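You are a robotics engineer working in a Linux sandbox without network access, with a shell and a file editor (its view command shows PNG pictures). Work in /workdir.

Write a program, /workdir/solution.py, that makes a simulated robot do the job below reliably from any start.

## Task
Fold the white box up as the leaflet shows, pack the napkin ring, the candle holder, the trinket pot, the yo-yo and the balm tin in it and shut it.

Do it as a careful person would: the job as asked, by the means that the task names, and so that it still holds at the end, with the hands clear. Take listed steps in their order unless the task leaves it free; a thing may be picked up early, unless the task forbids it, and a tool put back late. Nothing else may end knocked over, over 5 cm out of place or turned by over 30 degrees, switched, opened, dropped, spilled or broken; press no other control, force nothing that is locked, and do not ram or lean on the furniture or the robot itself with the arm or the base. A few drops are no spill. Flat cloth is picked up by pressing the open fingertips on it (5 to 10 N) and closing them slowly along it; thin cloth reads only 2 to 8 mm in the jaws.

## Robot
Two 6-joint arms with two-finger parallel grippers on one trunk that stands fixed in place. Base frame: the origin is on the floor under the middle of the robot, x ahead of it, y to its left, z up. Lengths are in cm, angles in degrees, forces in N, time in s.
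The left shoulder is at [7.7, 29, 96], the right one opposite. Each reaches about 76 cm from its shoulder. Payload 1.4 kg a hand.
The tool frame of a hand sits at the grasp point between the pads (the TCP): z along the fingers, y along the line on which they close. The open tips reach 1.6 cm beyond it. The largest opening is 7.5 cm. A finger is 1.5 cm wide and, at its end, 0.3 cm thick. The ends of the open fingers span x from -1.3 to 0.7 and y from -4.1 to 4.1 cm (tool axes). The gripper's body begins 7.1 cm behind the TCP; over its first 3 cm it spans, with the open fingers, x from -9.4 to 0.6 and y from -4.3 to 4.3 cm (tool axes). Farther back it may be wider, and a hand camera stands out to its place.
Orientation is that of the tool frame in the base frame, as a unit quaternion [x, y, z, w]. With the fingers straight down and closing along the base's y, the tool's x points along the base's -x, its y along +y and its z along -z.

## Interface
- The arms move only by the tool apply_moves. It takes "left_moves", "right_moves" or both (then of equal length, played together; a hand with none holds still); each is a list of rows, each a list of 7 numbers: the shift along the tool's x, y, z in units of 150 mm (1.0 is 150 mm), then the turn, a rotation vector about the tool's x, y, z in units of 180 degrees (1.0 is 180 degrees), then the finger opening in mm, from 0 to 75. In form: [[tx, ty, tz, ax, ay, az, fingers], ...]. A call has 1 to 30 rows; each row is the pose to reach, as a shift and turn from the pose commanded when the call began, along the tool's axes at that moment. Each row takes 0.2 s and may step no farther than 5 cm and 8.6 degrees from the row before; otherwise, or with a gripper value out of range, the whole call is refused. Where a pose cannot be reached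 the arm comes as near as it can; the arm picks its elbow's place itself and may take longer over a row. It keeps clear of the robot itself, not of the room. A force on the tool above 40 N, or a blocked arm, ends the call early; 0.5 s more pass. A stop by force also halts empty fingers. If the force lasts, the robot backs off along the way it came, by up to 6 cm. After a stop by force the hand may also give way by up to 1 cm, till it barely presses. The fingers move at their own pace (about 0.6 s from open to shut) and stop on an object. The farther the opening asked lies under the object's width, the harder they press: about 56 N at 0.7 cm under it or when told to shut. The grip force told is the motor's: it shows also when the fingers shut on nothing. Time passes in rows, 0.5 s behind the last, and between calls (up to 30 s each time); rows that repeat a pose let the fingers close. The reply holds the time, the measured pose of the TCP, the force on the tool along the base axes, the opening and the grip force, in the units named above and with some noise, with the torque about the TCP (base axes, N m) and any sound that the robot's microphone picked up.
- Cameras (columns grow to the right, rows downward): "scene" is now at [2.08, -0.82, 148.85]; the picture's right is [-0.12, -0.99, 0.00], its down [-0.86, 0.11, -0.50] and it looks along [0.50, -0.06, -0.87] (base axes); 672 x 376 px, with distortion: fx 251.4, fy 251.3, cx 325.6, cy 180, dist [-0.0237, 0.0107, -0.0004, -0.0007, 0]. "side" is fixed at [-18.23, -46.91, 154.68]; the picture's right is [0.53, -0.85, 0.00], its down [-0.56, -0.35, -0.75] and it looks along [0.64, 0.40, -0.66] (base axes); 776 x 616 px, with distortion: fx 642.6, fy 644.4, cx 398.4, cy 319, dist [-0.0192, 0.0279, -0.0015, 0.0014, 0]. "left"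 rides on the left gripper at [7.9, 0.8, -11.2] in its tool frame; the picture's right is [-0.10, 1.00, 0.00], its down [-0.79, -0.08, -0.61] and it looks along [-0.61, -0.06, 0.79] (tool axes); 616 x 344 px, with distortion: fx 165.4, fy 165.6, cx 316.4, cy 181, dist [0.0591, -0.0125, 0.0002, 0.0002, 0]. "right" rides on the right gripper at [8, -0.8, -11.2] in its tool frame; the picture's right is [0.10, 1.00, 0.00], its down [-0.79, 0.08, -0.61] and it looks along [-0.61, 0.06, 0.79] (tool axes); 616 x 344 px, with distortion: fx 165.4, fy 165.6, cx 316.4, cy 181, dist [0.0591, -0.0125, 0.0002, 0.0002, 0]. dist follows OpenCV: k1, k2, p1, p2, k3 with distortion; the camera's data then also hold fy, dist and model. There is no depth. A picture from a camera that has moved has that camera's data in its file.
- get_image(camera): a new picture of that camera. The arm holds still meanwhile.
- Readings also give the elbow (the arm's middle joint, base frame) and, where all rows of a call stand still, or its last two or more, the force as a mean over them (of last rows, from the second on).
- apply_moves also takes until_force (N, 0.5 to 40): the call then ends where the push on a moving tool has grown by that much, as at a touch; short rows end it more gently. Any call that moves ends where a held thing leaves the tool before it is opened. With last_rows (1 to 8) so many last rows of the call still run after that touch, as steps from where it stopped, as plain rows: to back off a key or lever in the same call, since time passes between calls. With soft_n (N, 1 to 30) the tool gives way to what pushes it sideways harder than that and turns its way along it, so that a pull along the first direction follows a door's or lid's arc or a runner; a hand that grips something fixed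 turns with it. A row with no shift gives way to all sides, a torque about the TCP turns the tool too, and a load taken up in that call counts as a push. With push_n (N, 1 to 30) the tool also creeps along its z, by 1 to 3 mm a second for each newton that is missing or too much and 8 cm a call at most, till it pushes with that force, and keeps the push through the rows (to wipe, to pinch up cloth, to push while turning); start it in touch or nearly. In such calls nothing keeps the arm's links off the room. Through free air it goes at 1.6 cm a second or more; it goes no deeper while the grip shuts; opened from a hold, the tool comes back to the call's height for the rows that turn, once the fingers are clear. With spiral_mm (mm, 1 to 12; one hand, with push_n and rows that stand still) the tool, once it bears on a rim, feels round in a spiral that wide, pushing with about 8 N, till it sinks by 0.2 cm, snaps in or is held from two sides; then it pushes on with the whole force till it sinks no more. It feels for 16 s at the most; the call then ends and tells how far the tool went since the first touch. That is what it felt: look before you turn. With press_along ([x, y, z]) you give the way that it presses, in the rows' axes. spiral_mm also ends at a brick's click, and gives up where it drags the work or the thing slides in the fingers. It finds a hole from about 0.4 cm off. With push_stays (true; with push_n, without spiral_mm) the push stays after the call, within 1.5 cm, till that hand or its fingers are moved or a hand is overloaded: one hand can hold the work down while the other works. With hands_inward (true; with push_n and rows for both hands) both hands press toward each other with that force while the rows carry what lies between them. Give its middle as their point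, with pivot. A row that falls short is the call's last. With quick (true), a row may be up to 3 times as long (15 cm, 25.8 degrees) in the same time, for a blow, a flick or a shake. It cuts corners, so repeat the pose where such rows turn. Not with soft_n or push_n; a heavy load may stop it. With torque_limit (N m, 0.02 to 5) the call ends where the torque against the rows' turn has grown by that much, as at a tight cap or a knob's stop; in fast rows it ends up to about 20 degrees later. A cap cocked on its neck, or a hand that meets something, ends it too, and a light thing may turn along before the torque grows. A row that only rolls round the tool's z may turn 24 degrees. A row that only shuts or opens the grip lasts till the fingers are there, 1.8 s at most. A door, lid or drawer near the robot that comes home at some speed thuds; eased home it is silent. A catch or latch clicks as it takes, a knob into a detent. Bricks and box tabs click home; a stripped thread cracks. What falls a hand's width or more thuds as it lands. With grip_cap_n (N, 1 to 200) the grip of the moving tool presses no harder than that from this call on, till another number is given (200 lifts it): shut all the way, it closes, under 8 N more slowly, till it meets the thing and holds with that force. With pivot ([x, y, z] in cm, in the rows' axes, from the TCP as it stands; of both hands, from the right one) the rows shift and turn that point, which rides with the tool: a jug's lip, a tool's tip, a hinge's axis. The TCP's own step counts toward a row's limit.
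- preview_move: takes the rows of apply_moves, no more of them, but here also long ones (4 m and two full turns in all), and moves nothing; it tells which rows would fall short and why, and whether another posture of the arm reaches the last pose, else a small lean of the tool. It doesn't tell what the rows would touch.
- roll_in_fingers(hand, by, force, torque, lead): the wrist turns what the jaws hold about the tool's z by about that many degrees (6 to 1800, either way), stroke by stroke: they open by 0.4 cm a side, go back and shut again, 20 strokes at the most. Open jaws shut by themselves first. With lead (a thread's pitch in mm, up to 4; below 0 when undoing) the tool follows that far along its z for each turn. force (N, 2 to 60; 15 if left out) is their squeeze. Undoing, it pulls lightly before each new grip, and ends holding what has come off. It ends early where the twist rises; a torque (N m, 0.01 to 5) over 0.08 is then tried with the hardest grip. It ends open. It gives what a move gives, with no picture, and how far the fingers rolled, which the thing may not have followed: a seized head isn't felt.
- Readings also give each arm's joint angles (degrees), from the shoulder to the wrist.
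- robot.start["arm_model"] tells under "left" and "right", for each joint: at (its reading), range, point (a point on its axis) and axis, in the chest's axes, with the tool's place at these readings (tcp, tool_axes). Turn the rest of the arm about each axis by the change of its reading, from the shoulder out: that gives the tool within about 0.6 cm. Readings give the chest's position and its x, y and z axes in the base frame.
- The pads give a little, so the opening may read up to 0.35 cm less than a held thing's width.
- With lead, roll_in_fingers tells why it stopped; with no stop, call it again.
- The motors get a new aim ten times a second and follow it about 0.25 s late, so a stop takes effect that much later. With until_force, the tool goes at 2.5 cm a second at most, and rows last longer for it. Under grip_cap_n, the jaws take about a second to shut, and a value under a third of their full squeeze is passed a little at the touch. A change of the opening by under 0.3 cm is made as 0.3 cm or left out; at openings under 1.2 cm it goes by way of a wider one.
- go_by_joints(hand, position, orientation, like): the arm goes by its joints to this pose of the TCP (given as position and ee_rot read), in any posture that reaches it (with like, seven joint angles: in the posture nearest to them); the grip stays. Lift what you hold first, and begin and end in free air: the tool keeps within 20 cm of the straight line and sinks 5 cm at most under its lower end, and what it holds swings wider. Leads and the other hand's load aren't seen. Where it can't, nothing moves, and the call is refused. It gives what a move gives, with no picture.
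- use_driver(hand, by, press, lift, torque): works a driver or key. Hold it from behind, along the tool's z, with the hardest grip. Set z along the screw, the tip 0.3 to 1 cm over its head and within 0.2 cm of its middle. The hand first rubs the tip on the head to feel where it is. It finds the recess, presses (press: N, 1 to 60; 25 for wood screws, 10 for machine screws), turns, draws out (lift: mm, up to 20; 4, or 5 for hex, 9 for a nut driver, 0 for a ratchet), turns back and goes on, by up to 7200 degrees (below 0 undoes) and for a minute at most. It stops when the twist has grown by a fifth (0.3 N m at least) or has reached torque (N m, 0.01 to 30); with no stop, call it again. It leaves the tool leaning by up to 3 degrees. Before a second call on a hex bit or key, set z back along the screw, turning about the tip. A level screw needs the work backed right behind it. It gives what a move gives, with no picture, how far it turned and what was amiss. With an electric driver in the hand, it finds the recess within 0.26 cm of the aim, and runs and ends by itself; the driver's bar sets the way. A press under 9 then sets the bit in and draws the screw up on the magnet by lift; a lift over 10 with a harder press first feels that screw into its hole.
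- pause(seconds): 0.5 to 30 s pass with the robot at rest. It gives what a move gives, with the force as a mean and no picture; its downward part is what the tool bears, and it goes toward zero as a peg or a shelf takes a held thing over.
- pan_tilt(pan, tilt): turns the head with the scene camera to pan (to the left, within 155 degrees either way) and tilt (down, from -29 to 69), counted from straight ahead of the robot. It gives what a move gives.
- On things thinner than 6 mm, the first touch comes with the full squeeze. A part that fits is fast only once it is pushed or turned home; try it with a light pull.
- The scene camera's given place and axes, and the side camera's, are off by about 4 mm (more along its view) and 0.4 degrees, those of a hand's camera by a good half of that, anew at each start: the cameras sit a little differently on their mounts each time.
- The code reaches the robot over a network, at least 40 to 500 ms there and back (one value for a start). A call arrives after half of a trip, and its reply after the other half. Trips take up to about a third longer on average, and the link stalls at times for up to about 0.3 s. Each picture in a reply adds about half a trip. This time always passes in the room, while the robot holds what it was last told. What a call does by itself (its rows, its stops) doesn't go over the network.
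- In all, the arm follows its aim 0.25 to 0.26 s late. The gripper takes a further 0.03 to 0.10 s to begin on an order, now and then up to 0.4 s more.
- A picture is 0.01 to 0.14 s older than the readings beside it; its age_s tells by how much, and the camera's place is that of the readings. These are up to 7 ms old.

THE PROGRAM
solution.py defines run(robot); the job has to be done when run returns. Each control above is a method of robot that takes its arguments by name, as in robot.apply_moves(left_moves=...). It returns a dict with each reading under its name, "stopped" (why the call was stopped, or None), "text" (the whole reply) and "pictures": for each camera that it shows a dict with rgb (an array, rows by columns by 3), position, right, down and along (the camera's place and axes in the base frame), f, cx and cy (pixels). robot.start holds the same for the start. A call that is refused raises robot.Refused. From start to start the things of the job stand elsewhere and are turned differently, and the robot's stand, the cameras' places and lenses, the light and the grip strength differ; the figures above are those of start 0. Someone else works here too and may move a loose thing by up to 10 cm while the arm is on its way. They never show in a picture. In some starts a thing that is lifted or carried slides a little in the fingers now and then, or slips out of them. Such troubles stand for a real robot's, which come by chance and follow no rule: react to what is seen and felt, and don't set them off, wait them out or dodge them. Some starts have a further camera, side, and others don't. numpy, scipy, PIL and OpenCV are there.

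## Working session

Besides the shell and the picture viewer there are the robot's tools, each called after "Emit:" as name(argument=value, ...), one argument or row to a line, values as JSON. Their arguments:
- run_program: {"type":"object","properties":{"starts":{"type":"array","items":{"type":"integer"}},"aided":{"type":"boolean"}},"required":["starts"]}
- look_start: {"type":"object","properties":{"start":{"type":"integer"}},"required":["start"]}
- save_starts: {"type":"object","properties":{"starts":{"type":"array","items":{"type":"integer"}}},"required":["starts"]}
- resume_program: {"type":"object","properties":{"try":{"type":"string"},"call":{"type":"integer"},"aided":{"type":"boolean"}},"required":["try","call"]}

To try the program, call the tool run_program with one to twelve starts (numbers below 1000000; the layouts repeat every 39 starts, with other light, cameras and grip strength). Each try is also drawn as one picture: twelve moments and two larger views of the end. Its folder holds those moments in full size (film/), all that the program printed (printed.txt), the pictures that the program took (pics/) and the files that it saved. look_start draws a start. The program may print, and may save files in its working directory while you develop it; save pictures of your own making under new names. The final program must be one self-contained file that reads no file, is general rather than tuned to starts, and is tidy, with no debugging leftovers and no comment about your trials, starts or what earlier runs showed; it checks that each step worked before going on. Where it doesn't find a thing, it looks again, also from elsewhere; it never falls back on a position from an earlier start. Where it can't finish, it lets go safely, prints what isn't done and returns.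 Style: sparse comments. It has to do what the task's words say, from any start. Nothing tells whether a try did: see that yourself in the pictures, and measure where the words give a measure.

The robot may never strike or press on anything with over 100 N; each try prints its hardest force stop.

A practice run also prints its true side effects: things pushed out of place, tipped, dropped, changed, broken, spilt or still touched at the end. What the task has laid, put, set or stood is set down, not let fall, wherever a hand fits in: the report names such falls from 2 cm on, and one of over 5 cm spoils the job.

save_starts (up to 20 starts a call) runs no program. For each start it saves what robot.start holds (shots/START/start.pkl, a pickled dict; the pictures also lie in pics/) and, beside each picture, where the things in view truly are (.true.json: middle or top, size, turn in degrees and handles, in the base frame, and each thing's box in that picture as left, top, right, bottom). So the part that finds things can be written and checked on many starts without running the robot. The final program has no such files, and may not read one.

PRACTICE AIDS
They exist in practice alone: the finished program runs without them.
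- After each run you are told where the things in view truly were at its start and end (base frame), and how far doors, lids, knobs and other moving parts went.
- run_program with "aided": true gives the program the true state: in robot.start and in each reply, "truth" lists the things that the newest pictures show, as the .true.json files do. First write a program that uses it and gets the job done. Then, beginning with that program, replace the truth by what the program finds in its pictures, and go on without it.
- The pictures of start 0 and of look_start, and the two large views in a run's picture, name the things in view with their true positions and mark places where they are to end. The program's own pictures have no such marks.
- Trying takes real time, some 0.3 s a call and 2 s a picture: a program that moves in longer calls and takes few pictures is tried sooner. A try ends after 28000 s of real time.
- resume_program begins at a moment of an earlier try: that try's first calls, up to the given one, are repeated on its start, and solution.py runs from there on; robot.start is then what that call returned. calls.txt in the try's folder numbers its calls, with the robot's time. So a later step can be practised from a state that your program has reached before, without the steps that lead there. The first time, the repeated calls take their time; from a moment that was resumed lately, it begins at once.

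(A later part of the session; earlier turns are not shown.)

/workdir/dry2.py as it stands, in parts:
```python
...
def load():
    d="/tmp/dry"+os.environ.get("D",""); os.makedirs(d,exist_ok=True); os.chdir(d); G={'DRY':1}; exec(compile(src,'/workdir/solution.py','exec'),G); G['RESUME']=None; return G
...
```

View /workdir/runs/075_start190/film.png

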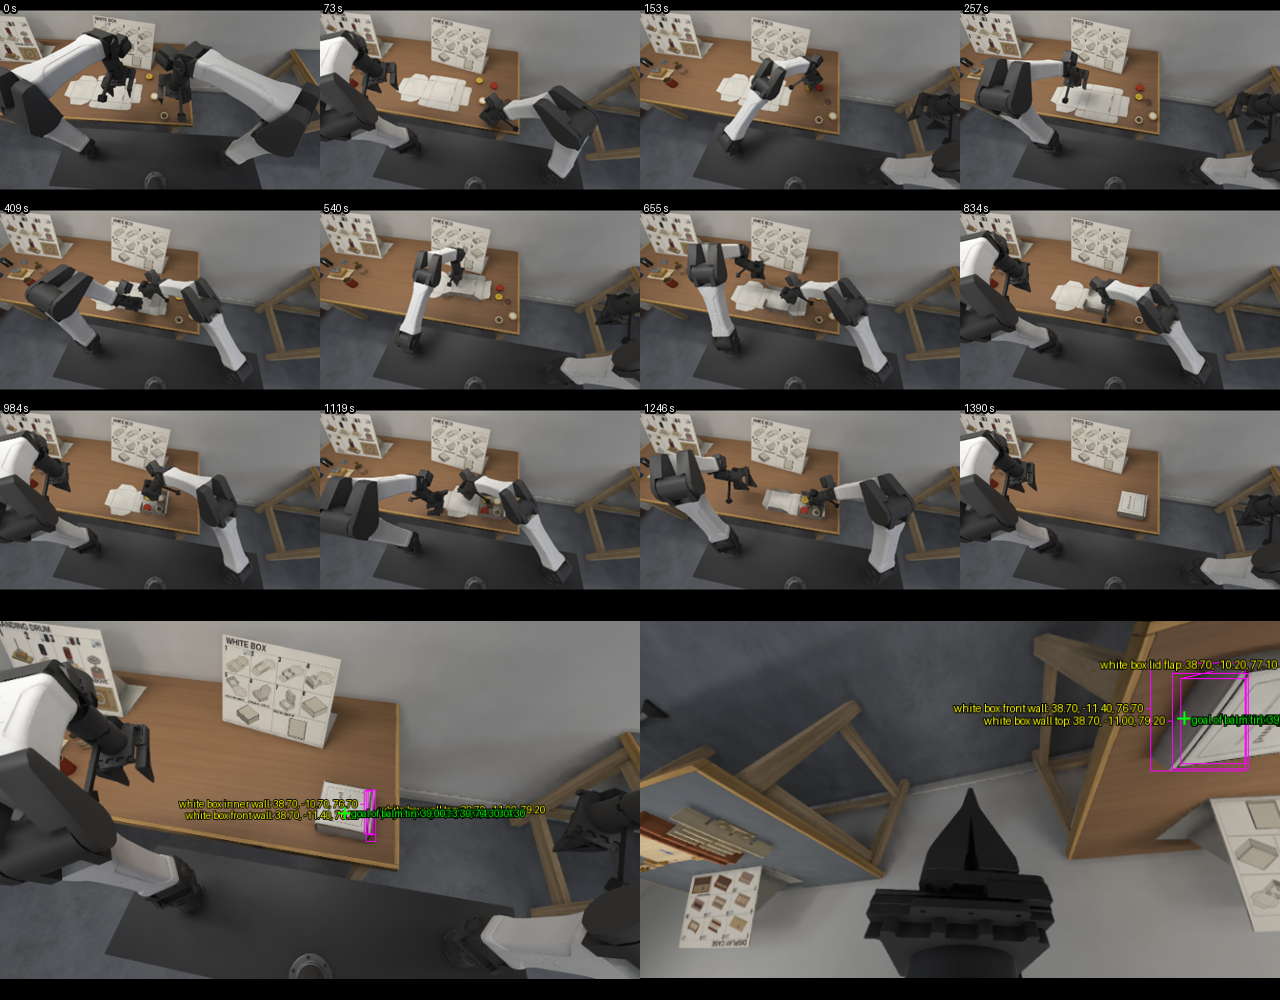

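```bash
cd /workdir && cat sec.sh; awk '/== tuck/{f=1} f' runs/075_start186/log.txt | cut -c1-170 | grep -v "^   lid" | head -120
```

```text
#!/bin/bash
# sec.sh run from [to]  print a section of a log
awk -v a="$2" -v b="${3:-ZZZZ}" '$0~a{p=1} p&&$0~b&&!($0~a){exit} p' runs/$1/log.txt | grep -v '^  File\|^    [a-zA-Z~^]\|     scan' | cut -c1-${W:-200}
== tuck #832 t=1367 real=1860
     e31 f48 back 90.5 lid 60.3 flap 48.4 | l [-0.17  6.02  5.96] e[-0.17  0.02 -0.09] F[-6.5, 2.4, 3.4] w5.61 0.1 | r [-0.   -6.35 13.58] e[-0.   -0.01  0.06] F[0.4, -1.
     e31 f75 back 90.3 lid 62.0 flap 61.9 | l [-0.14  5.81  5.94] e[-0.14 -0.18 -0.12] F[-4.0, 2.9, 0.6] w5.61 0.1 | r [-0.1  -5.63 12.44] e[-0.1   0.18 -0.04] F[-5.1, -2
     e31 f95 back 89.0 lid 63.6 flap 86.6 | l [-0.15  5.85  5.97] e[-0.15 -0.14 -0.08] F[-4.1, 5.1, 2.9] w5.61 1.9 | r [-0.17 -4.96 11.84] e[-0.17  0.18 -0.08] F[-1.8, -4
     e31 f112 back 88.5 lid 63.6 flap 106.9 | l [-0.18  5.84  5.97] e[-0.18 -0.15 -0.08] F[1.4, 5.0, 3.1] w5.61 2.0 | r [-0.32 -4.41 11.43] e[-0.32  0.03 -0.23] F[-2.9, -
     e22 f110 back 90.5 lid 62.6 flap 119.2 | l [-0.08  5.09  6.11] e[-0.08 -0.78  0.27] F[1.8, 3.2, 0.7] w5.61 0.8 | r [-0.27 -4.87  9.74] e[-0.27  0.31  0.2 ] F[-1.4, -
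     e17 f107 back 90.5 lid 67.9 flap 119.9 | l [-0.09  4.97  5.99] e[-0.09 -0.81  0.34] F[-1.9, 4.6, 0.7] w5.61 0.5 | r [-0.31 -5.12  8.55] e[-0.31  0.41  0.23] F[-0.9, 
     e14 f104 back 90.5 lid 71.8 flap 119.2 | l [-0.07  4.93  5.8 ] e[-0.07 -0.79  0.31] F[-5.3, 4.0, 1.2] w5.3 1.2 | r [-0.31 -5.4   7.69] e[-0.31  0.33  0.12] F[-0.4, -
     e12 f102 back 90.5 lid 74.1 flap 118.2 | l [-0.08  4.84  5.69] e[-0.08 -0.84  0.32] F[-1.8, 2.8, 1.1] w5.3 0.7 | r [-0.33 -5.49  7.2 ] e[-0.33  0.36  0.13] F[-0.4, -
     let go back 86.5 lid 81.4 flap 92.6 | l [0.08 5.55 5.27] e[ 0.08 -0.14 -0.1 ] F[0.2, -0.9, 3.7] w5.3 1.3 | r [ 0.08 -7.6   7.78] e[0.08 0.08 0.04] F[3.7, 0.3, -1.8] 
     down back 88.3 lid 84.2 flap 93.3 | l [0.02 5.28 5.17] e[ 0.02 -0.33  0.21] F[0.8, 2.6, 8.2] w5.3 0.1 | r [  0.11 -10.98  11.1 ] e[0.11 0.02 0.1 ] F[3.4, 0.9, -2.2] 
== press #844 t=1393 real=1896
     z8.8 back 88.5 lid 84.0 flap 93.5 | r [ 0.09 -5.23  8.81] e[0.09 0.07 0.01] F[-0.3, 0.1, 2.1] w0.0 46.3 
     z8 back 88.5 lid 84.0 flap 93.6 | r [ 0.03 -5.29  8.08] e[0.03 0.01 0.08] F[0.4, -0.8, 1.7] w0.0 46.3 
     z7.2 back 88.6 lid 84.0 flap 93.6 | r [ 0.01 -5.24  7.29] e[0.01 0.06 0.09] F[-0.4, 0.4, 2.4] w0.0 46.1 
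     z6.5 back 88.3 lid 84.5 flap 93.1 | r [-0.12 -5.17  6.83] e[-0.12  0.13  0.33] F[0.3, -1.8, 6.6] w0.0 45.6 
     z5.9 back 87.4 lid 85.6 flap 92.0 | r [-0.16 -5.01  6.65] e[-0.16  0.29  0.75] F[-0.1, -3.7, 10.8] w0.0 46.0 
     pressed back 87.5 lid 85.4 flap 92.1 | l [-0.02  5.34  5.14] e[-0.02 -0.27  0.18] F[0.3, 3.2, 8.1] w5.3 0.7 | r [ 0.25 -5.15 12.  ] e[0.25 0.15 0.  ] F[0.8, -0.7, -2
  FAILED Failed('something is under the lid')
== press #861 t=1420 real=1929
     z8.8 back 87.0 lid 85.8 flap 91.6 | r [-0.13 -5.38  8.72] e[-0.13 -0.08 -0.08] F[0.6, -0.2, 2.4] w0.0 46.7 
     z8 back 87.0 lid 85.8 flap 91.6 | r [-0.18 -5.4   7.78] e[-0.18 -0.1  -0.22] F[-2.8, -0.6, 1.0] w0.0 45.7 
     z7.2 back 87.0 lid 85.8 flap 91.6 | r [-0.2  -5.41  7.11] e[-0.2  -0.11 -0.09] F[0.2, -0.7, 1.4] w0.0 46.1 
     z6.5 back 87.0 lid 86.1 flap 91.4 | r [-0.36 -5.26  6.83] e[-0.36  0.04  0.33] F[-0.8, -2.4, 8.4] w0.0 46.2 
     z5.9 back 87.0 lid 86.3 flap 91.3 | r [-0.39 -5.    6.64] e[-0.39  0.3   0.74] F[0.5, -5.3, 15.0] w0.0 45.5 
     pressed back 87.0 lid 85.9 flap 91.6 | l [-13.84  47.53  23.91] e[ 0.13 -0.04 -0.09] F[-0.1, -0.6, -0.5] w7.51 0.1 | r [ 0.09 -5.31 11.89] e[ 0.09 -0.01 -0.11] F[0.7
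  FAILED Failed('something is under the lid')
== press #875 t=1448 real=1959
     z8.8 back 87.0 lid 85.9 flap 91.6 | r [-0.04 -5.44  8.73] e[-0.04 -0.14 -0.07] F[-0.9, 0.8, 2.4] w0.0 46.2 
     z8 back 87.0 lid 85.9 flap 91.6 | r [-0.04 -5.45  7.84] e[-0.04 -0.15 -0.16] F[-0.2, 0.5, 2.1] w0.0 46.3 
     z7.2 back 87.0 lid 85.9 flap 91.6 | r [-0.02 -5.42  6.99] e[-0.02 -0.12 -0.21] F[-0.9, -0.7, 2.9] w0.0 46.2 
     z6.5 back 87.0 lid 86.3 flap 91.4 | r [-0.14 -5.3   6.77] e[-0.14 -0.    0.27] F[-1.6, -3.5, 10.2] w0.0 46.4 
     z5.9 back 87.0 lid 86.4 flap 91.3 | r [-0.19 -5.12  6.59] e[-0.19  0.18  0.69] F[0.1, -3.9, 13.6] w0.0 46.0 
     pressed back 87.0 lid 86.0 flap 91.5 | l [-13.26  47.68  23.94] e[ 0.11 -0.04 -0.06] F[-0.9, -0.1, 0.4] w7.51 0.0 | r [ 0.21 -5.38 11.78] e[ 0.21 -0.08 -0.22] F[0.5,
  FAILED Failed('something is under the lid')
== press #889 t=1476 real=1983
     z8.8 back 87.0 lid 86.0 flap 91.5 | r [-0.   -5.3   8.76] e[-0.   -0.   -0.04] F[-1.5, -0.4, 2.7] w0.0 46.1 
     z8 back 87.0 lid 86.0 flap 91.5 | r [-0.06 -5.31  7.89] e[-0.06 -0.01 -0.11] F[0.1, -0.2, 3.4] w0.0 45.5 
     z7.2 back 87.0 lid 86.0 flap 91.5 | r [ 0.04 -5.35  7.11] e[ 0.04 -0.05 -0.09] F[-1.1, 0.0, 2.7] w0.0 45.2 
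     z6.5 back 87.0 lid 86.3 flap 91.4 | r [-0.11 -5.24  6.77] e[-0.11  0.06  0.27] F[-1.5, -1.7, 7.2] w0.0 45.4 
     z5.9 back 87.0 lid 86.6 flap 91.2 | r [-0.15 -5.05  6.57] e[-0.15  0.25  0.67] F[-0.2, -3.9, 13.8] w0.0 46.3 
     pressed back 87.0 lid 86.2 flap 91.4 | l [-13.15  47.73  23.95] e[ 0.09 -0.04 -0.05] F[0.3, -0.2, -0.6] w7.51 0.0 | r [ 0.35 -5.24 11.92] e[ 0.35  0.06 -0.08] F[1.5,
  FAILED Failed('something is under the lid')
== press #903 t=1503 real=2008
     z8.8 back 87.0 lid 86.2 flap 91.4 | r [-0.14 -5.42  8.69] e[-0.14 -0.12 -0.11] F[0.0, 0.6, 2.5] w0.0 45.8 
     z8 back 87.0 lid 86.2 flap 91.4 | r [-0.11 -5.37  7.86] e[-0.11 -0.07 -0.14] F[0.2, 0.6, 1.7] w0.0 45.8 
     z7.2 back 87.0 lid 86.2 flap 91.4 | r [-0.13 -5.34  6.95] e[-0.13 -0.04 -0.25] F[-0.6, 0.0, 1.0] w0.0 46.2 
     z6.5 back 87.0 lid 86.5 flap 91.2 | r [-0.25 -5.24  6.69] e[-0.25  0.06  0.19] F[-2.1, -3.0, 9.9] w0.0 46.0 
     z5.9 back 87.0 lid 86.7 flap 91.1 | r [-0.32 -5.06  6.51] e[-0.32  0.24  0.61] F[0.2, -4.8, 15.9] w0.0 46.2 
     pressed back 87.0 lid 86.4 flap 91.3 | l [-13.16  47.68  23.95] e[ 0.07 -0.05 -0.05] F[-0.2, 0.0, -0.6] w7.51 0.1 | r [ 0.2  -5.27 11.8 ] e[ 0.2   0.03 -0.2 ] F[1.2,
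  FAILED Failed('something is under the lid')
== press #917 t=1531 real=2033
     z8.8 back 87.0 lid 86.4 flap 91.3 | r [ 0.03 -5.25  8.72] e[ 0.03  0.05 -0.08] F[-0.5, 0.6, 2.2] w0.0 46.4 
     z8 back 87.0 lid 86.4 flap 91.3 | r [ 0.19 -5.19  7.98] e[ 0.19  0.11 -0.02] F[0.1, -0.3, 2.5] w0.0 46.2 
     z7.2 back 87.0 lid 86.4 flap 91.3 | r [ 0.19 -5.24  7.12] e[ 0.19  0.06 -0.08] F[0.4, 1.1, 2.6] w0.0 46.4 
     z6.5 back 87.0 lid 86.6 flap 91.2 | r [ 0.08 -5.11  6.69] e[0.08 0.19 0.19] F[0.8, 0.0, 4.7] w0.0 46.2 
     z5.9 back 87.0 lid 89.7 flap 89.5 | r [ 0.09 -5.21  5.95] e[0.09 0.09 0.05] F[-1.1, -0.8, 2.8] w0.0 46.2 
     z5.3 back 87.0 lid 92.2 flap 87.5 | r [ 0.1  -5.18  5.32] e[0.1  0.12 0.02] F[-0.4, -1.1, 3.1] w0.0 45.4 
     pressed back 87.0 lid 92.2 flap 87.5 | l [-13.28  47.64  23.95] e[ 0.04 -0.05 -0.05] F[0.3, -0.2, 0.2] w7.51 0.1 | r [ 0.1  -5.18  5.32] e[0.1  0.12 0.02] F[-0.4, -1
== rim #928 t=1551 real=2057
     press front 89.5 rim 88.7 inner 91.8 | r [-0.22 -7.56  5.17] e[-0.22 -0.01 -0.43] F[2.0, 2.3, 21.1] w0.0 45.1 
     top up front 89.5 rim 90.7 inner 89.8 | r [-0.37 -7.7   4.99] e[-0.37 -0.15 -0.61] F[-0.3, 3.2, 25.2] w0.0 45.7 
END real 2084 cpu 70
```

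```bash
cd /workdir && grep -n "inside\|== pack\|== tow\|sweep wing\|look.*wing" runs/075_start186/log.txt | cut -c1-170 | tail -42; python3 - <<'EOF'
import pickle,numpy as np
t=pickle.load(open('/workdir/runs/075_start186/tape.pkl','rb'))
T={}
for n,(name,kw,r) in enumerate(t):
    for x in r.get('truth') or []: T[x['name']]=(n,x)
    if n in (831,843,850,930):
        w=T['white box'][1]; a=np.radians(w['yaw']); B=np.array([[np.cos(a),-np.sin(a),0],[np.sin(a),np.cos(a),0],[0,0,1]])
        print(n,[(k.replace('white box ',''),v[0],np.round((np.array(v[1]['centre'])-w['centre'])@B,1).tolist(),v[1].get('now')) for k,v in T.items() if any(s in k for s in ('wing','flap','ring','holder','yo','pot','tin','side','inner'))])
EOF
```

```text
328:== tow 39.0 11.0 #473 t=762 real=972
337:== pack balm tin #491 t=792 real=1004
343:   #501 inside balm tin [42.34 15.55 74.3 ] 0.86 err [-0.16  0.05] in box [3.1 4.5 1.1] tilt 0
347:== pack yo-yo #506 t=820 real=1037
353:   #516 inside yo-yo [36.26 15.82 74.3 ] 0.87 err [0.16 0.02] in box [-3.3  4.8  1.3] tilt 0
354:   #516 inside balm tin [43.16 15.79 74.3 ] 0.85 err [0.26 0.19] in box [3.5 4.6 1.1] tilt 0
358:== pack candle holder #521 t=850 real=1070
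364:   #531 inside candle holder [42.83  7.61 74.3 ] 0.57 err [ 0.13 -0.09] in box [ 3.3 -3.3  1.2] tilt 0
365:   #531 inside balm tin [43.15 15.71 74.3 ] 0.83 err [0.25 0.11] in box [3.5 4.6 1.1] tilt 0
366:   #531 inside yo-yo [36.25 15.73 74.3 ] 0.86 err [ 0.15 -0.07] in box [-3.3  4.8  1.3] tilt 0
370:== pack napkin ring #536 t=877 real=1099
376:   #546 inside napkin ring [35.81  7.53 74.3 ] 0.57 err [0.01 0.43] in box [-3.6 -3.9  1.2] tilt 0
377:   #546 inside balm tin [43.02 15.92 74.3 ] 0.86 err [0.12 0.32] in box [3.5 4.6 1.1] tilt 0
378:   #546 inside yo-yo [36.12 15.93 74.3 ] 0.87 err [0.02 0.13] in box [-3.3  4.8  1.3] tilt 0
379:   #546 inside candle holder [43.01  8.12 74.3 ] 0.65 err [-0.09  0.22] in box [ 3.7 -3.1  1.2] tilt 0
383:== pack trinket pot #551 t=905 real=1132
389:   #559 inside trinket pot [38.65 11.93 74.3 ] 0.70 err [-0.15 -0.17] in box [-0.6  1.1  1.3] tilt 0
390:   #559 inside balm tin [43.16 15.82 74.3 ] 0.85 err [0.26 0.22] in box [3.5 4.6 1.1] tilt 0
391:   #559 inside yo-yo [35.96 16.13 74.3 ] 0.86 err [-0.04  0.23] in box [-3.4  4.9  1.3] tilt 0
392:   #559 inside candle holder [43.44  7.72 74.3 ] 0.61 err [0.04 0.02] in box [ 4.  -3.3  1.2] tilt 0
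393:   #559 inside napkin ring [35.94  7.43 74.3 ] 0.54 err [0.14 0.33] in box [-3.6 -3.9  1.2] tilt 0
394:== tow 39.0 -1.5 #559 t=918 real=1148
436:== sweep wing L #640 t=1062 real=1378
438:   #642 look l 0.98/49 moved 0.25 [39.72 -0.7 ] -2.4 err [ 0.22 -0.  ] -0.4 | wing L 17 (18.2)
452:   #661 look l 0.81/121 moved 0.31 [39.54 -0.59] -2.8 err [0.04 0.11] 0.2 | wing L 94 (94.4)
456:== sweep wing R #669 t=1103 real=1470
458:   #671 look l 0.77/66 moved 0.66 [40.22 -0.5 ] -2.7 err [0.62 0.1 ] 0.3 | wing R 19 (19.9)
472:   #690 look l 0.82/112 moved 0.56 [39.7  -0.47] -2.9 err [0.1  0.13] 0.1 | wing R 14 (17.5)
483:== sweep wing R #711 t=1173 real=1560
485:   #713 look l 0.85/99 moved 0.45 [40.15 -0.14] -4.6 err [0.35 0.16] 0.4 | wing R 21 (22.4)
501:   #734 look l 0.82/110 moved 0.36 [39.92 -0.24] -5.0 err [0.12 0.06] -0.0 | wing R 20 (24.9)
502:== tow 39.0 -1.5 #734 t=1206 real=1617
511:== sweep wing R #753 t=1240 real=1660
513:   #755 look l 0.85/66 moved 0.54 [39.3  -1.41] -0.4 err [0.4  0.09] -0.4 | wing R 24 (24.9)
535:   #782 look l 0.80/123 moved 0.24 [39.12 -1.35] -0.6 err [0.12 0.05] -0.6 | wing R 102 (102.9)Traceback (most recent call last):
  File "<stdin>", line 8, in <module>
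KeyError: 'centre'
```

```bash
cd /workdir && awk '/== tuck/{f=1} f' runs/075_start168/log.txt | cut -c1-150 | head -60; echo; grep -n -B12 "FAILED" runs/075_start168/log.txt | head -30 | cut -c1-170;  grep -n -B10 "FAILED Blocked" runs/075_start163/log.txt | head -30 | cut -c1-170
```

```text
== tuck #655 t=1006 real=1423
     e33 f47 back 90.5 lid 57.7 flap 47.0 | l [-0.3   6.15  5.87] e[-0.3   0.16 -0.19] F[-4.7, 1.8, 2.8] w5.6 0.2 | r [ 0.09 -6.09 14.31] e[ 0.09 -0.0
     e33 f75 back 90.4 lid 58.7 flap 64.7 | l [-0.25  5.92  5.92] e[-0.25 -0.07 -0.14] F[-3.0, 2.9, 2.1] w5.57 0.1 | r [-0.01 -5.45 13.07] e[-0.01  0.
     e33 f95 back 88.4 lid 62.3 flap 82.2 | l [-0.21  5.87  5.92] e[-0.21 -0.13 -0.13] F[0.2, 2.3, 1.5] w5.57 0.2 | r [-0.09 -4.85 12.4 ] e[-0.09  0.0
     e33 f112 back 85.7 lid 65.7 flap 96.6 | l [-0.22  5.91  5.91] e[-0.22 -0.09 -0.14] F[1.3, 4.9, 2.6] w5.6 0.9 | r [-0.07 -4.23 12.12] e[-0.07 -0.0
     e22 f110 back 86.0 lid 70.4 flap 101.8 | l [-0.25  5.64  5.82] e[-0.25 -0.23 -0.02] F[-2.3, 4.7, -0.8] w5.63 1.7 | r [ 0.02 -4.98  9.58] e[0.02 0
     e17 f107 back 87.4 lid 72.6 flap 107.9 | l [-0.15  5.22  5.8 ] e[-0.15 -0.55  0.15] F[-2.5, 4.6, 1.6] w5.6 1.3 | r [-0.05 -5.25  8.47] e[-0.05  0
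     e14 f104 back 88.5 lid 75.2 flap 108.7 | l [-0.17  5.15  5.63] e[-0.17 -0.57  0.14] F[-4.8, 5.6, 0.1] w5.34 1.5 | r [-0.06 -5.48  7.61] e[-0.06  
     e12 f102 back 89.3 lid 76.8 flap 108.1 | l [-0.15  5.03  5.5 ] e[-0.15 -0.65  0.13] F[-4.9, 4.9, -1.4] w5.34 1.2 | r [-0.06 -5.63  7.1 ] e[-0.06 
     let go back 86.4 lid 80.8 flap 92.6 | l [-0.07  5.5   5.25] e[-0.07 -0.18 -0.13] F[-0.4, 0.4, 4.0] w5.31 0.3 | r [ 0.12 -7.73  7.9 ] e[ 0.12 -0.0
     down back 87.2 lid 89.2 flap 89.7 | l [-0.12  5.37  4.84] e[-0.12 -0.24 -0.12] F[-4.2, 2.2, 3.0] w5.31 0.4 | r [  0.21 -11.09  11.15] e[ 0.21 -0.
== press #667 t=1030 real=1467
     z8.8 back 87.2 lid 89.3 flap 89.7 | r [-0.07 -5.32  8.71] e[-0.07 -0.02 -0.09] F[-1.5, -2.0, 1.5] w0.0 40.3 
     z8 back 87.3 lid 89.3 flap 89.7 | r [ 0.02 -5.31  7.96] e[ 0.02 -0.01 -0.04] F[0.1, -0.5, 1.0] w0.0 39.5 
     z7.2 back 87.3 lid 89.3 flap 89.7 | r [-0.03 -5.34  7.21] e[-0.03 -0.04  0.01] F[-0.2, 0.1, 1.8] w0.0 40.1 
     z6.5 back 87.3 lid 89.4 flap 89.6 | r [-0.09 -5.4   6.43] e[-0.09 -0.1  -0.07] F[0.5, -0.8, 1.8] w0.0 39.8 
     z5.9 back 87.3 lid 90.1 flap 89.1 | r [-0.12 -5.3   5.89] e[-0.12  0.   -0.01] F[0.2, -0.9, 2.3] w0.0 39.9 
     z5.3 back 87.5 lid 92.1 flap 87.5 | r [-0.12 -5.37  5.37] e[-0.12 -0.07  0.07] F[0.9, -0.3, 2.8] w0.0 39.8 
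     pressed back 87.5 lid 92.1 flap 87.5 | l [-0.06  5.64  4.66] e[-0.06  0.03 -0.3 ] F[-3.1, 2.1, 1.2] w5.31 0.2 | r [-0.12 -5.37  5.37] e[-0.12 -0.
   lid 215.60000000000002 89 (87.5) 92 (92.4) 87 (87.3)
   lid 215.60000000000002 89 (87.5) 92 (92.4) 87 (87.3)
== rim #681 t=1048 real=1501
     press front 89.5 rim 87.3 inner 93.2 | r [-0.24 -7.53  5.15] e[-0.24  0.02 -0.45] F[0.7, 0.9, 19.6] w0.0 39.7 
     top up front 89.5 rim 91.0 inner 89.5 | r [-0.45 -7.62  4.94] e[-0.45 -0.07 -0.66] F[-0.6, 0.3, 26.3] w0.0 39.8 
   lid 174 89 (87.5) 86 (92.3) 92 (86.1)
   lid 174 89 (87.5) 86 (92.3) 92 (86.1)
  FAILED Failed('the lid does not stay shut')
   lid 184.8 89 (87.5) 92 (92.3) 87 (86.1)
   lid 187.00000000000003 89 (87.5) 92 (92.3) 87 (86.1)
== press #697 t=1084 real=1543
     z8.8 back 87.5 lid 92.3 flap 86.1 | r [-0.09 -5.34  8.83] e[-0.09 -0.04  0.03] F[0.1, -0.3, 2.1] w0.0 40.0 
     z8 back 87.5 lid 92.3 flap 86.1 | r [-0.16 -5.36  8.  ] e[-0.16 -0.06 -0.  ] F[-0.5, -0.2, 1.6] w0.0 40.1 
     z7.2 back 87.5 lid 92.3 flap 86.1 | r [-0.16 -5.36  7.19] e[-0.16 -0.06 -0.01] F[-0.2, 0.6, 1.9] w0.0 40.0 
     z6.5 back 87.5 lid 92.3 flap 86.1 | r [-0.08 -5.35  6.53] e[-0.08 -0.05  0.03] F[-0.8, 0.1, 2.8] w0.0 40.4 
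     z5.9 back 87.5 lid 92.3 flap 86.1 | r [-0.15 -5.37  5.92] e[-0.15 -0.07  0.02] F[0.3, 0.0, 2.2] w0.0 40.0 
     z5.3 back 87.5 lid 92.3 flap 86.1 | r [-0.11 -5.37  5.33] e[-0.11 -0.07  0.03] F[-2.1, -1.3, 3.0] w0.0 40.0 
     pressed back 87.5 lid 92.3 flap 86.1 | l [-12.89  47.09  24.23] e[-0.12 -0.07  0.23] F[-0.4, -0.8, -0.4] w7.51 0.0 | r [-0.11 -5.37  5.33] e[-0.1
   lid 184.8 88 (87.5) 92 (92.3) 87 (86.1)
   lid 183.70000000000002 88 (87.5) 92 (92.3) 87 (86.1)
== rim #708 t=1102 real=1565
     press front 89.5 rim 91.0 inner 89.5 | r [-0.21 -7.55  5.1 ] e[-0.21  0.   -0.5 ] F[-1.2, -0.5, 20.8] w0.0 40.0 
     top up front 89.5 rim 91.4 inner 89.1 | r [-0.39 -7.71  4.91] e[-0.39 -0.16 -0.69] F[-0.7, 0.1, 27.4] w0.0 40.0 
   lid 185.9 89 (87.5) 92 (92.3) 87 (86.1)
   lid 188.10000000000002 89 (87.5) 92 (92.3) 87 (86.1)
END real 1596 cpu 58

150-     44 inner 63.8 | l [ -0.16 -15.4    1.68] e[-0.16 -0.17 -0.26] F[-0.8, 0.1, 20.5] w4.35 9.7 
151-     reckoned 31 inner 29.6 | l [  0.05 -17.44   7.39] e[ 0.05 -0.16  0.12] F[-5.5, 5.6, -0.5] w7.51 0.1 
152-== pry side R #206 t=298 real=396
153-   #209 look l 0.99/142 moved 0.43 [38.92 17.79] 1.4 err [ 0.12 -0.01] -0.6
154-     shut side R 0.2 | l [10.27  0.16 -0.3 ] e[ 0.09  0.16 -0.44] F[-1.0, 1.5, 18.2] w4.73 11.3 
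155-     15 side R 18.5 | l [9.91 0.03 0.54] e[ 0.08  0.03 -0.37] F[2.7, -0.6, 19.4] w4.7 10.7 
156-     30 side R 33.3 | l [9.58 0.05 1.16] e[-0.02  0.05 -0.32] F[-1.9, 0.4, 22.7] w4.67 8.0 
157-     44 side R 48.0 | l [9.12 0.33 1.62] e[-0.13  0.33 -0.33] F[-7.0, 0.0, 25.2] w4.67 7.8 
158-     reckoned 18 side R 17.0 | l [11.43 -0.08  7.28] e[ 0.13 -0.08  0.  ] F[-8.2, 2.9, -0.5] w7.48 0.1 
159-== pry side L #218 t=318 real=426
160-   #221 look l 0.99/134 moved 0.24 [39.07 17.81] 1.7 err [-0.03  0.01] -0.3
161-  !! stopped in row 6 (left hand): the force on the tool passed its limit at 40 N (the readings are from after the stop); the commanded pose is now the measured one
162:  FAILED Blocked('stopped in row 6 (left hand): the force on the tool passed its limit at 40 N (the readings are from after the stop); the commanded pose is now the m
--
470-     z7.2 back 87.3 lid 89.3 flap 89.7 | r [-0.03 -5.34  7.21] e[-0.03 -0.04  0.01] F[-0.2, 0.1, 1.8] w0.0 40.1 
471-     z6.5 back 87.3 lid 89.4 flap 89.6 | r [-0.09 -5.4   6.43] e[-0.09 -0.1  -0.07] F[0.5, -0.8, 1.8] w0.0 39.8 
472-     z5.9 back 87.3 lid 90.1 flap 89.1 | r [-0.12 -5.3   5.89] e[-0.12  0.   -0.01] F[0.2, -0.9, 2.3] w0.0 39.9 
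473-     z5.3 back 87.5 lid 92.1 flap 87.5 | r [-0.12 -5.37  5.37] e[-0.12 -0.07  0.07] F[0.9, -0.3, 2.8] w0.0 39.8 
474-     pressed back 87.5 lid 92.1 flap 87.5 | l [-0.06  5.64  4.66] e[-0.06  0.03 -0.3 ] F[-3.1, 2.1, 1.2] w5.31 0.2 | r [-0.12 -5.37  5.37] e[-0.12 -0.07  0.07] F[0.9,
475-   lid 215.60000000000002 89 (87.5) 92 (92.4) 87 (87.3)
476-   lid 215.60000000000002 89 (87.5) 92 (92.4) 87 (87.3)
477-== rim #681 t=1048 real=1501
478-     press front 89.5 rim 87.3 inner 93.2 | r [-0.24 -7.53  5.15] e[-0.24  0.02 -0.45] F[0.7, 0.9, 19.6] w0.0 39.7 
479-     top up front 89.5 rim 91.0 inner 89.5 | r [-0.45 -7.62  4.94] e[-0.45 -0.07 -0.66] F[-0.6, 0.3, 26.3] w0.0 39.8 
480-   lid 174 89 (87.5) 86 (92.3) 92 (86.1)
481-   lid 174 89 (87.5) 86 (92.3) 92 (86.1)
482:  FAILED Failed('the lid does not stay shut')
133-     44 side R 47.9 | l [ 9.19 -0.02  1.6 ] e[-0.1  -0.02 -0.38] F[-3.2, 0.2, 20.3] w4.73 11.2 
134-     reckoned 18 side R 20.6 | l [11.55 -0.01  7.28] e[ 0.26 -0.01  0.01] F[-6.5, 1.5, -0.3] w7.49 0.0 
135-== pry side L #185 t=367 real=437
136-   #188 look l 0.86/117 moved 0.18 [38.71 20.22] 2.1 err [-0.19 -0.18] 0.1
137-     shut side L 0.4 | l [-10.49   0.07  -0.18] e[-0.26  0.07 -0.32] F[0.1, -1.1, 18.4] w5.16 15.7 
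138-     15 side L 19.7 | l [-10.24   0.08   0.76] e[-0.15  0.08 -0.21] F[-1.2, -1.6, 18.2] w5.09 11.4 
139-     30 side L 7.5 | l [-9.88 -0.03  1.14] e[-0.05 -0.03 -0.45] F[1.1, 0.5, 11.3] w3.72 0.1 
140-     reckoned 6 side L 7.5 | l [-11.41   0.06   7.17] e[-0.06  0.06 -0.11] F[3.5, -2.3, -0.8] w7.49 0.0 
141-   #198 look l 0.85/114 moved 0.51 [38.22 20.08] 2.2 err [-0.18 -0.12] 0.2
142-  !! stopped in row 6 (left hand): the force on the tool passed its limit at 40 N (the readings are from after the stop); the commanded pose is now the measured one
143:  FAILED Blocked('stopped in row 6 (left hand): the force on the tool passed its limit at 40 N (the readings are from after the stop); the commanded pose is now the m
```

```bash
cd /workdir && sed -n 425,536p runs/075_start186/log.txt | cut -c1-150; grep -h "look.*| wing" runs/07[2-5]*/log.txt | awk -F'|' '{print $2}' | awk '$3>60{print $1,$2,$4}' | tr -d '()' | sort -k3 -n | awk '{printf "%s%s ",$2,$3}'
```

```text
     reckoned 20 wing R 19.9 | l [10.85 20.32  7.62] e[ 0.42 -0.18  0.35] F[-1.3, -0.5, 1.8] w7.51 0.0 
== pry wing L #621 t=1027 real=1283
   #624 look l 0.94/155 moved 0.56 [39.55 -0.75] -2.5 err [-0.05  0.05] -0.5
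     shut wing L 0.4 | l [-9.91 20.46  0.02] e[-0.49 -0.04 -0.15] F[-3.2, -1.9, 24.6] w4.35 14.9 
     15 wing L 20.3 | l [-9.7  20.45  0.71] e[-0.4  -0.05 -0.15] F[-2.8, -2.4, 20.9] w4.28 10.2 
     30 wing L 34.2 | l [-9.51 20.41  1.22] e[-0.42 -0.09 -0.17] F[-2.2, -0.9, 15.5] w3.94 8.5 
     44 wing L 44.0 | l [-9.12 20.39  1.59] e[-0.35 -0.11 -0.22] F[-7.2, 1.7, 9.4] w3.94 7.0 
     reckoned 18 wing L 18.2 | l [-11.    20.57   7.27] e[-0.06  0.07  0.  ] F[3.4, -0.8, -1.4] w7.51 0.0 
== steady right 3.0 17.0 #635 t=1052 real=1349
   #637 look r 0.91/134 moved 0.15 [39.48 -0.66] -2.4 err [-0.02  0.04] -0.4
     holds | r [ 2.61 16.3  -0.24] e[-0.39 -0.7  -0.88] F[-3.7, -4.4, 27.3] w0.0 43.5 
== sweep wing L #640 t=1062 real=1378
     scan wing L 16 support 29
   #642 look l 0.98/49 moved 0.25 [39.72 -0.7 ] -2.4 err [ 0.22 -0.  ] -0.4 | wing L 17 (18.2)
     30 est 22 f 6.1 wing L 29.9 | l [-11.58  22.4    1.51] e[-0.21 -0.1   0.06] F[-0.5, 0.9, -2.9] w0.0 46.0 
     43 est 36 f 8.0 wing L 42.1 | l [-10.97  22.41   2.27] e[-0.18 -0.09  0.07] F[-0.1, 0.5, -3.8] w0.0 46.0 
     56 est 49 f 8.0 wing L 52.1 | l [-10.33  22.44   2.83] e[-0.29 -0.06  0.02] F[-1.4, 0.7, -4.9] w0.0 46.4 
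     69 est 59 f 8.0 wing L 61.0 | l [-9.74 22.49  3.21] e[-0.55 -0.01 -0.06] F[-2.0, 2.7, 0.1] w0.0 46.4 
     82 est 80 f 8.0 wing L 82.8 | l [-8.2  22.54  3.58] e[0.04 0.04 0.02] F[-7.3, -0.6, 2.5] w0.0 45.4 
     95 est 89 f 8.2 wing L 93.6 | l [-7.54 22.56  3.51] e[-0.19  0.06 -0.01] F[-7.7, -1.3, 0.6] w0.0 45.9 
     108 est 104 f 8.9 wing L 109.9 | l [-6.73 22.54  3.24] e[-0.08  0.04 -0.06] F[-4.3, 0.2, 1.6] w0.0 45.1 
     121 est 120 f 9.6 wing L 126.8 | l [-5.78 22.62  3.13] e[0.19 0.12 0.06] F[-6.5, -0.7, 2.9] w0.0 45.6 
     134 est 132 f 10.3 wing L 139.5 | l [-5.25 22.61  2.66] e[ 0.1   0.11 -0.06] F[-6.5, 0.5, 4.1] w0.0 46.5 
     147 est 146 f 10.9 wing L 152.8 | l [-4.8  22.62  2.07] e[ 0.01  0.12 -0.17] F[-6.2, -0.9, 4.7] w0.0 46.1 
     160 est 159 f 11.6 wing L 165.4 | l [-4.58 22.57  1.39] e[-0.17  0.07 -0.25] F[-3.7, 0.7, 5.3] w0.0 46.5 
     173 est 167 f 12.3 wing L 172.0 | l [-4.58 22.54  0.94] e[-0.43  0.04 -0.03] F[-6.8, 2.7, 21.6] w0.0 46.1 
     scan wing L 94 support 42
   #661 look l 0.81/121 moved 0.31 [39.54 -0.59] -2.8 err [0.04 0.11] 0.2 | wing L 94 (94.4)
== steady right -4.0 16.0 #662 t=1094 real=1461
   #666 look r 0.95/140 moved 0.19 [39.6  -0.44] -2.9 err [0.   0.16] 0.1
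     holds | r [-4.47 15.23 -0.26] e[-0.47 -0.77 -0.92] F[-2.7, -4.5, 30.1] w0.0 44.5 
== sweep wing R #669 t=1103 real=1470
     scan wing R 18 support 28
   #671 look l 0.77/66 moved 0.66 [40.22 -0.5 ] -2.7 err [0.62 0.1 ] 0.3 | wing R 19 (19.9)
     32 est 39 f 6.1 wing R 22.9 | l [10.89 22.41  1.37] e[-0.42 -0.09 -0.08] F[-6.4, -1.0, 0.1] w0.0 45.5 
     45 est 52 f 8.0 wing R 21.5 | l [10.12 22.49  1.85] e[-0.58 -0.01 -0.4 ] F[8.1, -0.9, -1.9] w0.0 45.9 
     58 est 62 f 8.0 wing R 17.5 | l [ 9.48 22.44  2.71] e[-0.46 -0.06 -0.32] F[3.5, 0.1, -1.6] w0.0 45.7 
     71 est 75 f 8.0 wing R 17.5 | l [ 8.58 22.39  3.17] e[-0.49 -0.11 -0.33] F[8.3, -0.2, -2.3] w0.0 45.7 
     84 est 89 f 8.0 wing R 17.5 | l [ 7.55 22.39  3.45] e[-0.57 -0.11 -0.29] F[5.8, -0.2, -2.3] w0.0 45.7 
     97 est 102 f 8.5 wing R 17.5 | l [ 6.81 22.39  3.36] e[-0.46 -0.11 -0.33] F[7.3, 0.7, -1.7] w0.0 45.6 
     110 est 118 f 9.2 wing R 17.5 | l [ 5.99 22.46  3.  ] e[-0.61 -0.04 -0.46] F[7.6, 0.2, -1.2] w0.0 45.3 
     123 est 127 f 8.4 wing R 17.5 | l [ 5.42 22.56  2.98] e[-0.52  0.06 -0.27] F[4.8, -0.6, -0.1] w0.0 45.5 
     136 est 146 f 9.1 wing R 17.5 | l [ 4.22 22.57  2.47] e[-1.12  0.07 -0.42] F[8.5, 0.3, -1.4] w0.0 45.8 
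     151 est 157 f 8.4 wing R 17.5 | l [ 4.07 22.71  1.76] e[-0.71  0.21 -0.56] F[5.8, 0.5, -2.2] w0.0 45.9 
     164 est 166 f 9.2 wing R 17.5 | l [ 4.24 22.72  1.17] e[-0.18  0.22 -0.55] F[6.8, -0.3, -1.5] w0.0 45.7 
     174 est 175 f 9.7 wing R 17.5 | l [ 4.35 22.7   0.67] e[ 0.11  0.2  -0.56] F[6.9, 0.3, 0.9] w0.0 45.6 
     scan wing R 12 support 24
   #690 look l 0.82/112 moved 0.56 [39.7  -0.47] -2.9 err [0.1  0.13] 0.1 | wing R 14 (17.5)
== pry wing R #693 t=1140 real=1522
   #695 look l 0.94/162 moved 0.25 [39.91 -0.4 ] -2.8 err [0.31 0.2 ] 0.2
     shut wing R 7.7 | l [ 9.45 20.42 -0.13] e[-0.02 -0.08 -0.29] F[-2.1, -0.6, 20.7] w3.81 10.6 
     15 wing R 26.3 | l [ 9.06 20.43  0.61] e[-0.03 -0.07 -0.18] F[-0.7, -1.4, 22.6] w3.81 9.0 
     30 wing R 41.5 | l [ 8.71 20.55  1.16] e[-0.19  0.05 -0.1 ] F[-6.3, -0.5, 26.5] w3.81 10.0 
     44 wing R 56.8 | l [ 8.55 20.6   1.55] e[-0.07  0.1  -0.07] F[-9.2, -0.7, 26.0] w3.81 10.1 
     reckoned 28 wing R 22.4 | l [11.   20.49  6.7 ] e[ 0.   -0.01 -0.57] F[8.7, -2.3, -1.5] w7.51 0.0 
== steady right -4.0 16.0 #706 t=1163 real=1549
   #708 look r 0.96/131 moved 0.75 [39.73 -0.11] -4.4 err [-0.07  0.29] 0.6
     holds | r [-4.4  15.36 -0.13] e[-0.4  -0.64 -0.79] F[-3.3, -6.8, 27.8] w0.0 44.0 
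== sweep wing R #711 t=1173 real=1560
     scan wing R 20 support 29
   #713 look l 0.85/99 moved 0.45 [40.15 -0.14] -4.6 err [0.35 0.16] 0.4 | wing R 21 (22.4)
     34 est 39 f 6.1 wing R 17.7 | l [10.88 22.3   1.26] e[-0.36 -0.2  -0.04] F[9.9, -0.9, 0.0] w0.0 43.2 
     47 est 25 f 8.0 wing R 18.3 | l [11.82 22.33  1.89] e[ 1.21 -0.17 -0.23] F[4.0, 0.2, 1.0] w0.0 43.1 
     51 est 27 f 9.5 wing R 19.9 | l [11.62 22.34  2.02] e[ 1.23 -0.16 -0.44] F[8.2, -0.9, -0.8] w0.0 43.6 
     55 est 32 f 11.0 wing R 25.2 | l [11.44 22.41  2.4 ] e[ 1.29 -0.09 -0.42] F[11.4, -0.9, -0.2] w0.0 42.7 
     59 est 34 f 12.5 wing R 26.3 | l [11.27 22.41  2.55] e[ 1.37 -0.09 -0.51] F[9.6, 0.0, 0.3] w0.0 43.8 
     63 est 71 f 14.0 wing R 24.9 | l [ 8.78 22.53  2.8 ] e[-0.86  0.03 -0.49] F[7.7, 0.4, -0.7] w0.0 43.3 
     76 est 85 f 12.5 wing R 24.9 | l [ 7.8  22.6   3.29] e[-0.89  0.1  -0.39] F[-3.7, 1.0, -1.7] w0.0 43.0 
     90 est 100 f 11.0 wing R 24.9 | l [ 6.86 22.61  3.36] e[-0.82  0.11 -0.41] F[-1.2, -0.2, -1.1] w0.0 43.3 
     105 est 117 f 10.7 wing R 24.9 | l [ 5.97 22.78  3.04] e[-0.88  0.28 -0.51] F[8.8, 0.0, -1.9] w0.0 43.0 
     122 est 134 f 10.2 wing R 24.9 | l [ 5.15 22.84  2.66] e[-0.87  0.34 -0.59] F[7.7, 0.2, -0.6] w0.0 43.4 
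     139 est 147 f 9.6 wing R 24.9 | l [ 4.42 22.95  2.28] e[-0.9   0.45 -0.54] F[-2.9, -0.6, -0.7] w0.0 43.2 
     152 est 153 f 8.8 wing R 24.9 | l [ 4.4  23.01  1.89] e[-0.46  0.51 -0.45] F[-8.1, 0.6, 0.5] w0.0 43.5 
     165 est 170 f 9.5 wing R 24.9 | l [ 4.2  22.96  0.93] e[-0.32  0.46 -0.83] F[3.1, 0.3, -1.4] w0.0 44.0 
     178 est 176 f 10.3 wing R 24.9 | l [ 4.18 22.98  0.63] e[-0.14  0.48 -0.5 ] F[4.6, 0.8, 3.3] w0.0 43.9 
     scan wing R 18 support 23
   #734 look l 0.82/110 moved 0.36 [39.92 -0.24] -5.0 err [0.12 0.06] -0.0 | wing R 20 (24.9)
== tow 39.0 -1.5 #734 t=1206 real=1617
   #739 look r 0.98/250 moved 0.24 [39.81 -0.34] -4.6 err [ 0.01 -0.14] 0.4
     pinched front 89.5 rim 85.9 inner 94.6 | r [-2.34 -7.57  3.61] e[-0.04 -0.02  0.01] F[-3.9, -2.5, 3.3] w0.88 38.6 
   #743 look s 0.97/248 moved 0.31 [39.94 -0.09] -4.7 err [0.14 0.11] 0.3
     towed front 89.5 rim 85.8 inner 94.7 | r [-2.4  -7.74  3.64] e[-0.01  0.08  0.04] F[2.9, 3.7, -0.3] w0.88 38.9 
   #745 look s 0.98/262 moved 0.20 [39.05 -1.37] -0.2 err [0.15 0.13] -0.2
== steady right -4.0 16.0 #748 t=1232 real=1651
   #750 look r 0.96/129 moved 0.26 [38.85 -1.26] -0.1 err [-0.05  0.24] -0.1
     holds | r [-4.39 15.4  -0.16] e[-0.39 -0.6  -0.82] F[-2.8, -6.4, 29.0] w0.0 46.0 
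== sweep wing R #753 t=1240 real=1660
     scan wing R 22 support 28
   #755 look l 0.85/66 moved 0.54 [39.3  -1.41] -0.4 err [0.4  0.09] -0.4 | wing R 24 (24.9)
     37 est 39 f 6.1 wing R 26.8 | l [10.88 22.54  1.39] e[-0.22  0.04 -0.24] F[5.0, 0.4, 1.5] w0.0 45.3 
     50 est 45 f 8.0 wing R 38.4 | l [10.52 22.5   2.13] e[ 0.08  0.   -0.32] F[-2.3, 0.0, 0.8] w0.0 45.5 
     63 est 49 f 8.0 wing R 44.9 | l [10.31 22.5   2.54] e[ 0.68  0.   -0.56] F[2.2, -0.3, 0.7] w0.0 45.0 
     74 est 53 f 9.5 wing R 47.6 | l [10.04 22.4   2.73] e[ 1.21 -0.1  -0.85] F[11.8, -0.8, -0.3] w0.0 45.7 
     78 est 57 f 11.0 wing R 52.3 | l [ 9.76 22.45  2.93] e[ 1.23 -0.05 -0.95] F[3.6, -0.6, -2.1] w0.0 45.2 
     82 est 63 f 12.5 wing R 57.9 | l [ 9.36 22.41  3.2 ] e[ 1.12 -0.09 -0.89] F[12.3, 0.1, -0.7] w0.0 45.6 
     88 est 69 f 14.0 wing R 64.0 | l [ 8.89 22.4   3.41] e[ 1.08 -0.1  -0.74] F[11.7, 0.1, 0.7] w0.0 45.5 
     94 est 91 f 16.0 wing R 85.3 | l [ 7.29 22.35  3.58] e[-0.12 -0.15 -0.5 ] F[7.3, 0.1, 1.6] w0.0 45.6 
     107 est 121 f 16.8 wing R 119.8 | l [ 5.58 22.46  3.05] e[-1.17 -0.04 -0.67] F[3.9, -0.6, 0.3] w0.0 45.5 
     126 est 136 f 16.4 wing R 135.3 | l [ 4.88 22.48  2.59] e[-0.96 -0.02 -0.8 ] F[-0.3, 0.3, 0.4] w0.0 45.3 
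     141 est 148 f 15.7 wing R 148.4 | l [ 4.41 22.54  2.07] e[-0.83  0.04 -0.9 ] F[7.2, -0.8, 1.7] w0.0 45.7 
     154 est 157 f 16.4 wing R 159.3 | l [ 4.17 22.56  1.56] e[-0.63  0.06 -0.91] F[7.3, -0.7, 2.0] w0.0 45.4 
     167 est 168 f 17.2 wing R 172.0 | l [ 3.98 22.63  0.97] e[-0.5   0.13 -0.92] F[-0.1, -0.2, 3.0] w0.0 45.2 
     180 est 171 f 17.9 wing R 172.0 | l [ 4.13 22.7   0.76] e[-0.18  0.2  -0.49] F[-3.4, -0.1, 13.0] w0.0 45.6 
     181 est 170 f 18.0 wing R 172.0 | l [ 4.09 22.56  0.78] e[-0.2   0.06 -0.4 ] F[4.3, 0.8, 14.3] w0.0 45.3 
     181 est 170 f 22.0 wing R 172.0 | l [ 4.07 22.56  0.73] e[-0.22  0.06 -0.46] F[3.7, 1.0, 18.7] w0.0 45.2 
     181 est 170 f 26.0 wing R 172.0 | l [ 4.03 22.59  0.66] e[-0.26  0.09 -0.52] F[4.5, 2.8, 20.7] w0.0 45.4 
     181 est 169 f 30.0 wing R 172.0 | l [ 3.99 22.6   0.61] e[-0.3   0.1  -0.57] F[3.9, 1.0, 22.2] w0.0 45.6 
     181 est 169 f 34.0 wing R 172.0 | l [ 3.94 22.65  0.54] e[-0.35  0.15 -0.65] F[1.0, 0.1, 26.7] w0.0 45.3 
     181 est 170 f 38.0 wing R 172.0 | l [ 3.82 22.66  0.47] e[-0.47  0.16 -0.71] F[5.1, -0.4, 27.1] w0.0 44.6 
     scan wing R 102 support 41
   #782 look l 0.80/123 moved 0.24 [39.12 -1.35] -0.6 err [0.12 0.05] -0.6 | wing R 102 (102.9)
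== sweep flap #783 t=1281 real=1730
L86.5 L86.5 L90.4 L90.7 L90.8 L90.8 R91.2 L91.3 L91.5 L91.5 R91.5 L92.0 R92.0 L92.2 R92.2 R92.3 L92.6 L92.6 L92.6 L92.6 L92.8 L92.8 R92.8 R92.8 L92.9 L93.0 L93.2 R93.2 R93.2 L93.3 R93.3 R93.3 R93.4 L93.5 L93.5 R93.6 R93.6 R93.7 R93.8 L93.9 L93.9 R93.9 R93.9 R93.9 L94.0 L94.0 R94.0 R94.0 R94.1 R94.2 R94.2 R94.2 R94.3 L94.4 L94.5 L94.6 L94.7 R94.7 R94.8 L94.9 R94.9 R95.0 L95.1 R95.2 L95.3 L95.4 R95.4 L95.5 R95.5 R95.5 R95.7 L95.8 L95.8 L96.1 R96.1 L96.2 L96.4 R97.0 R97.4 R102.9 
```

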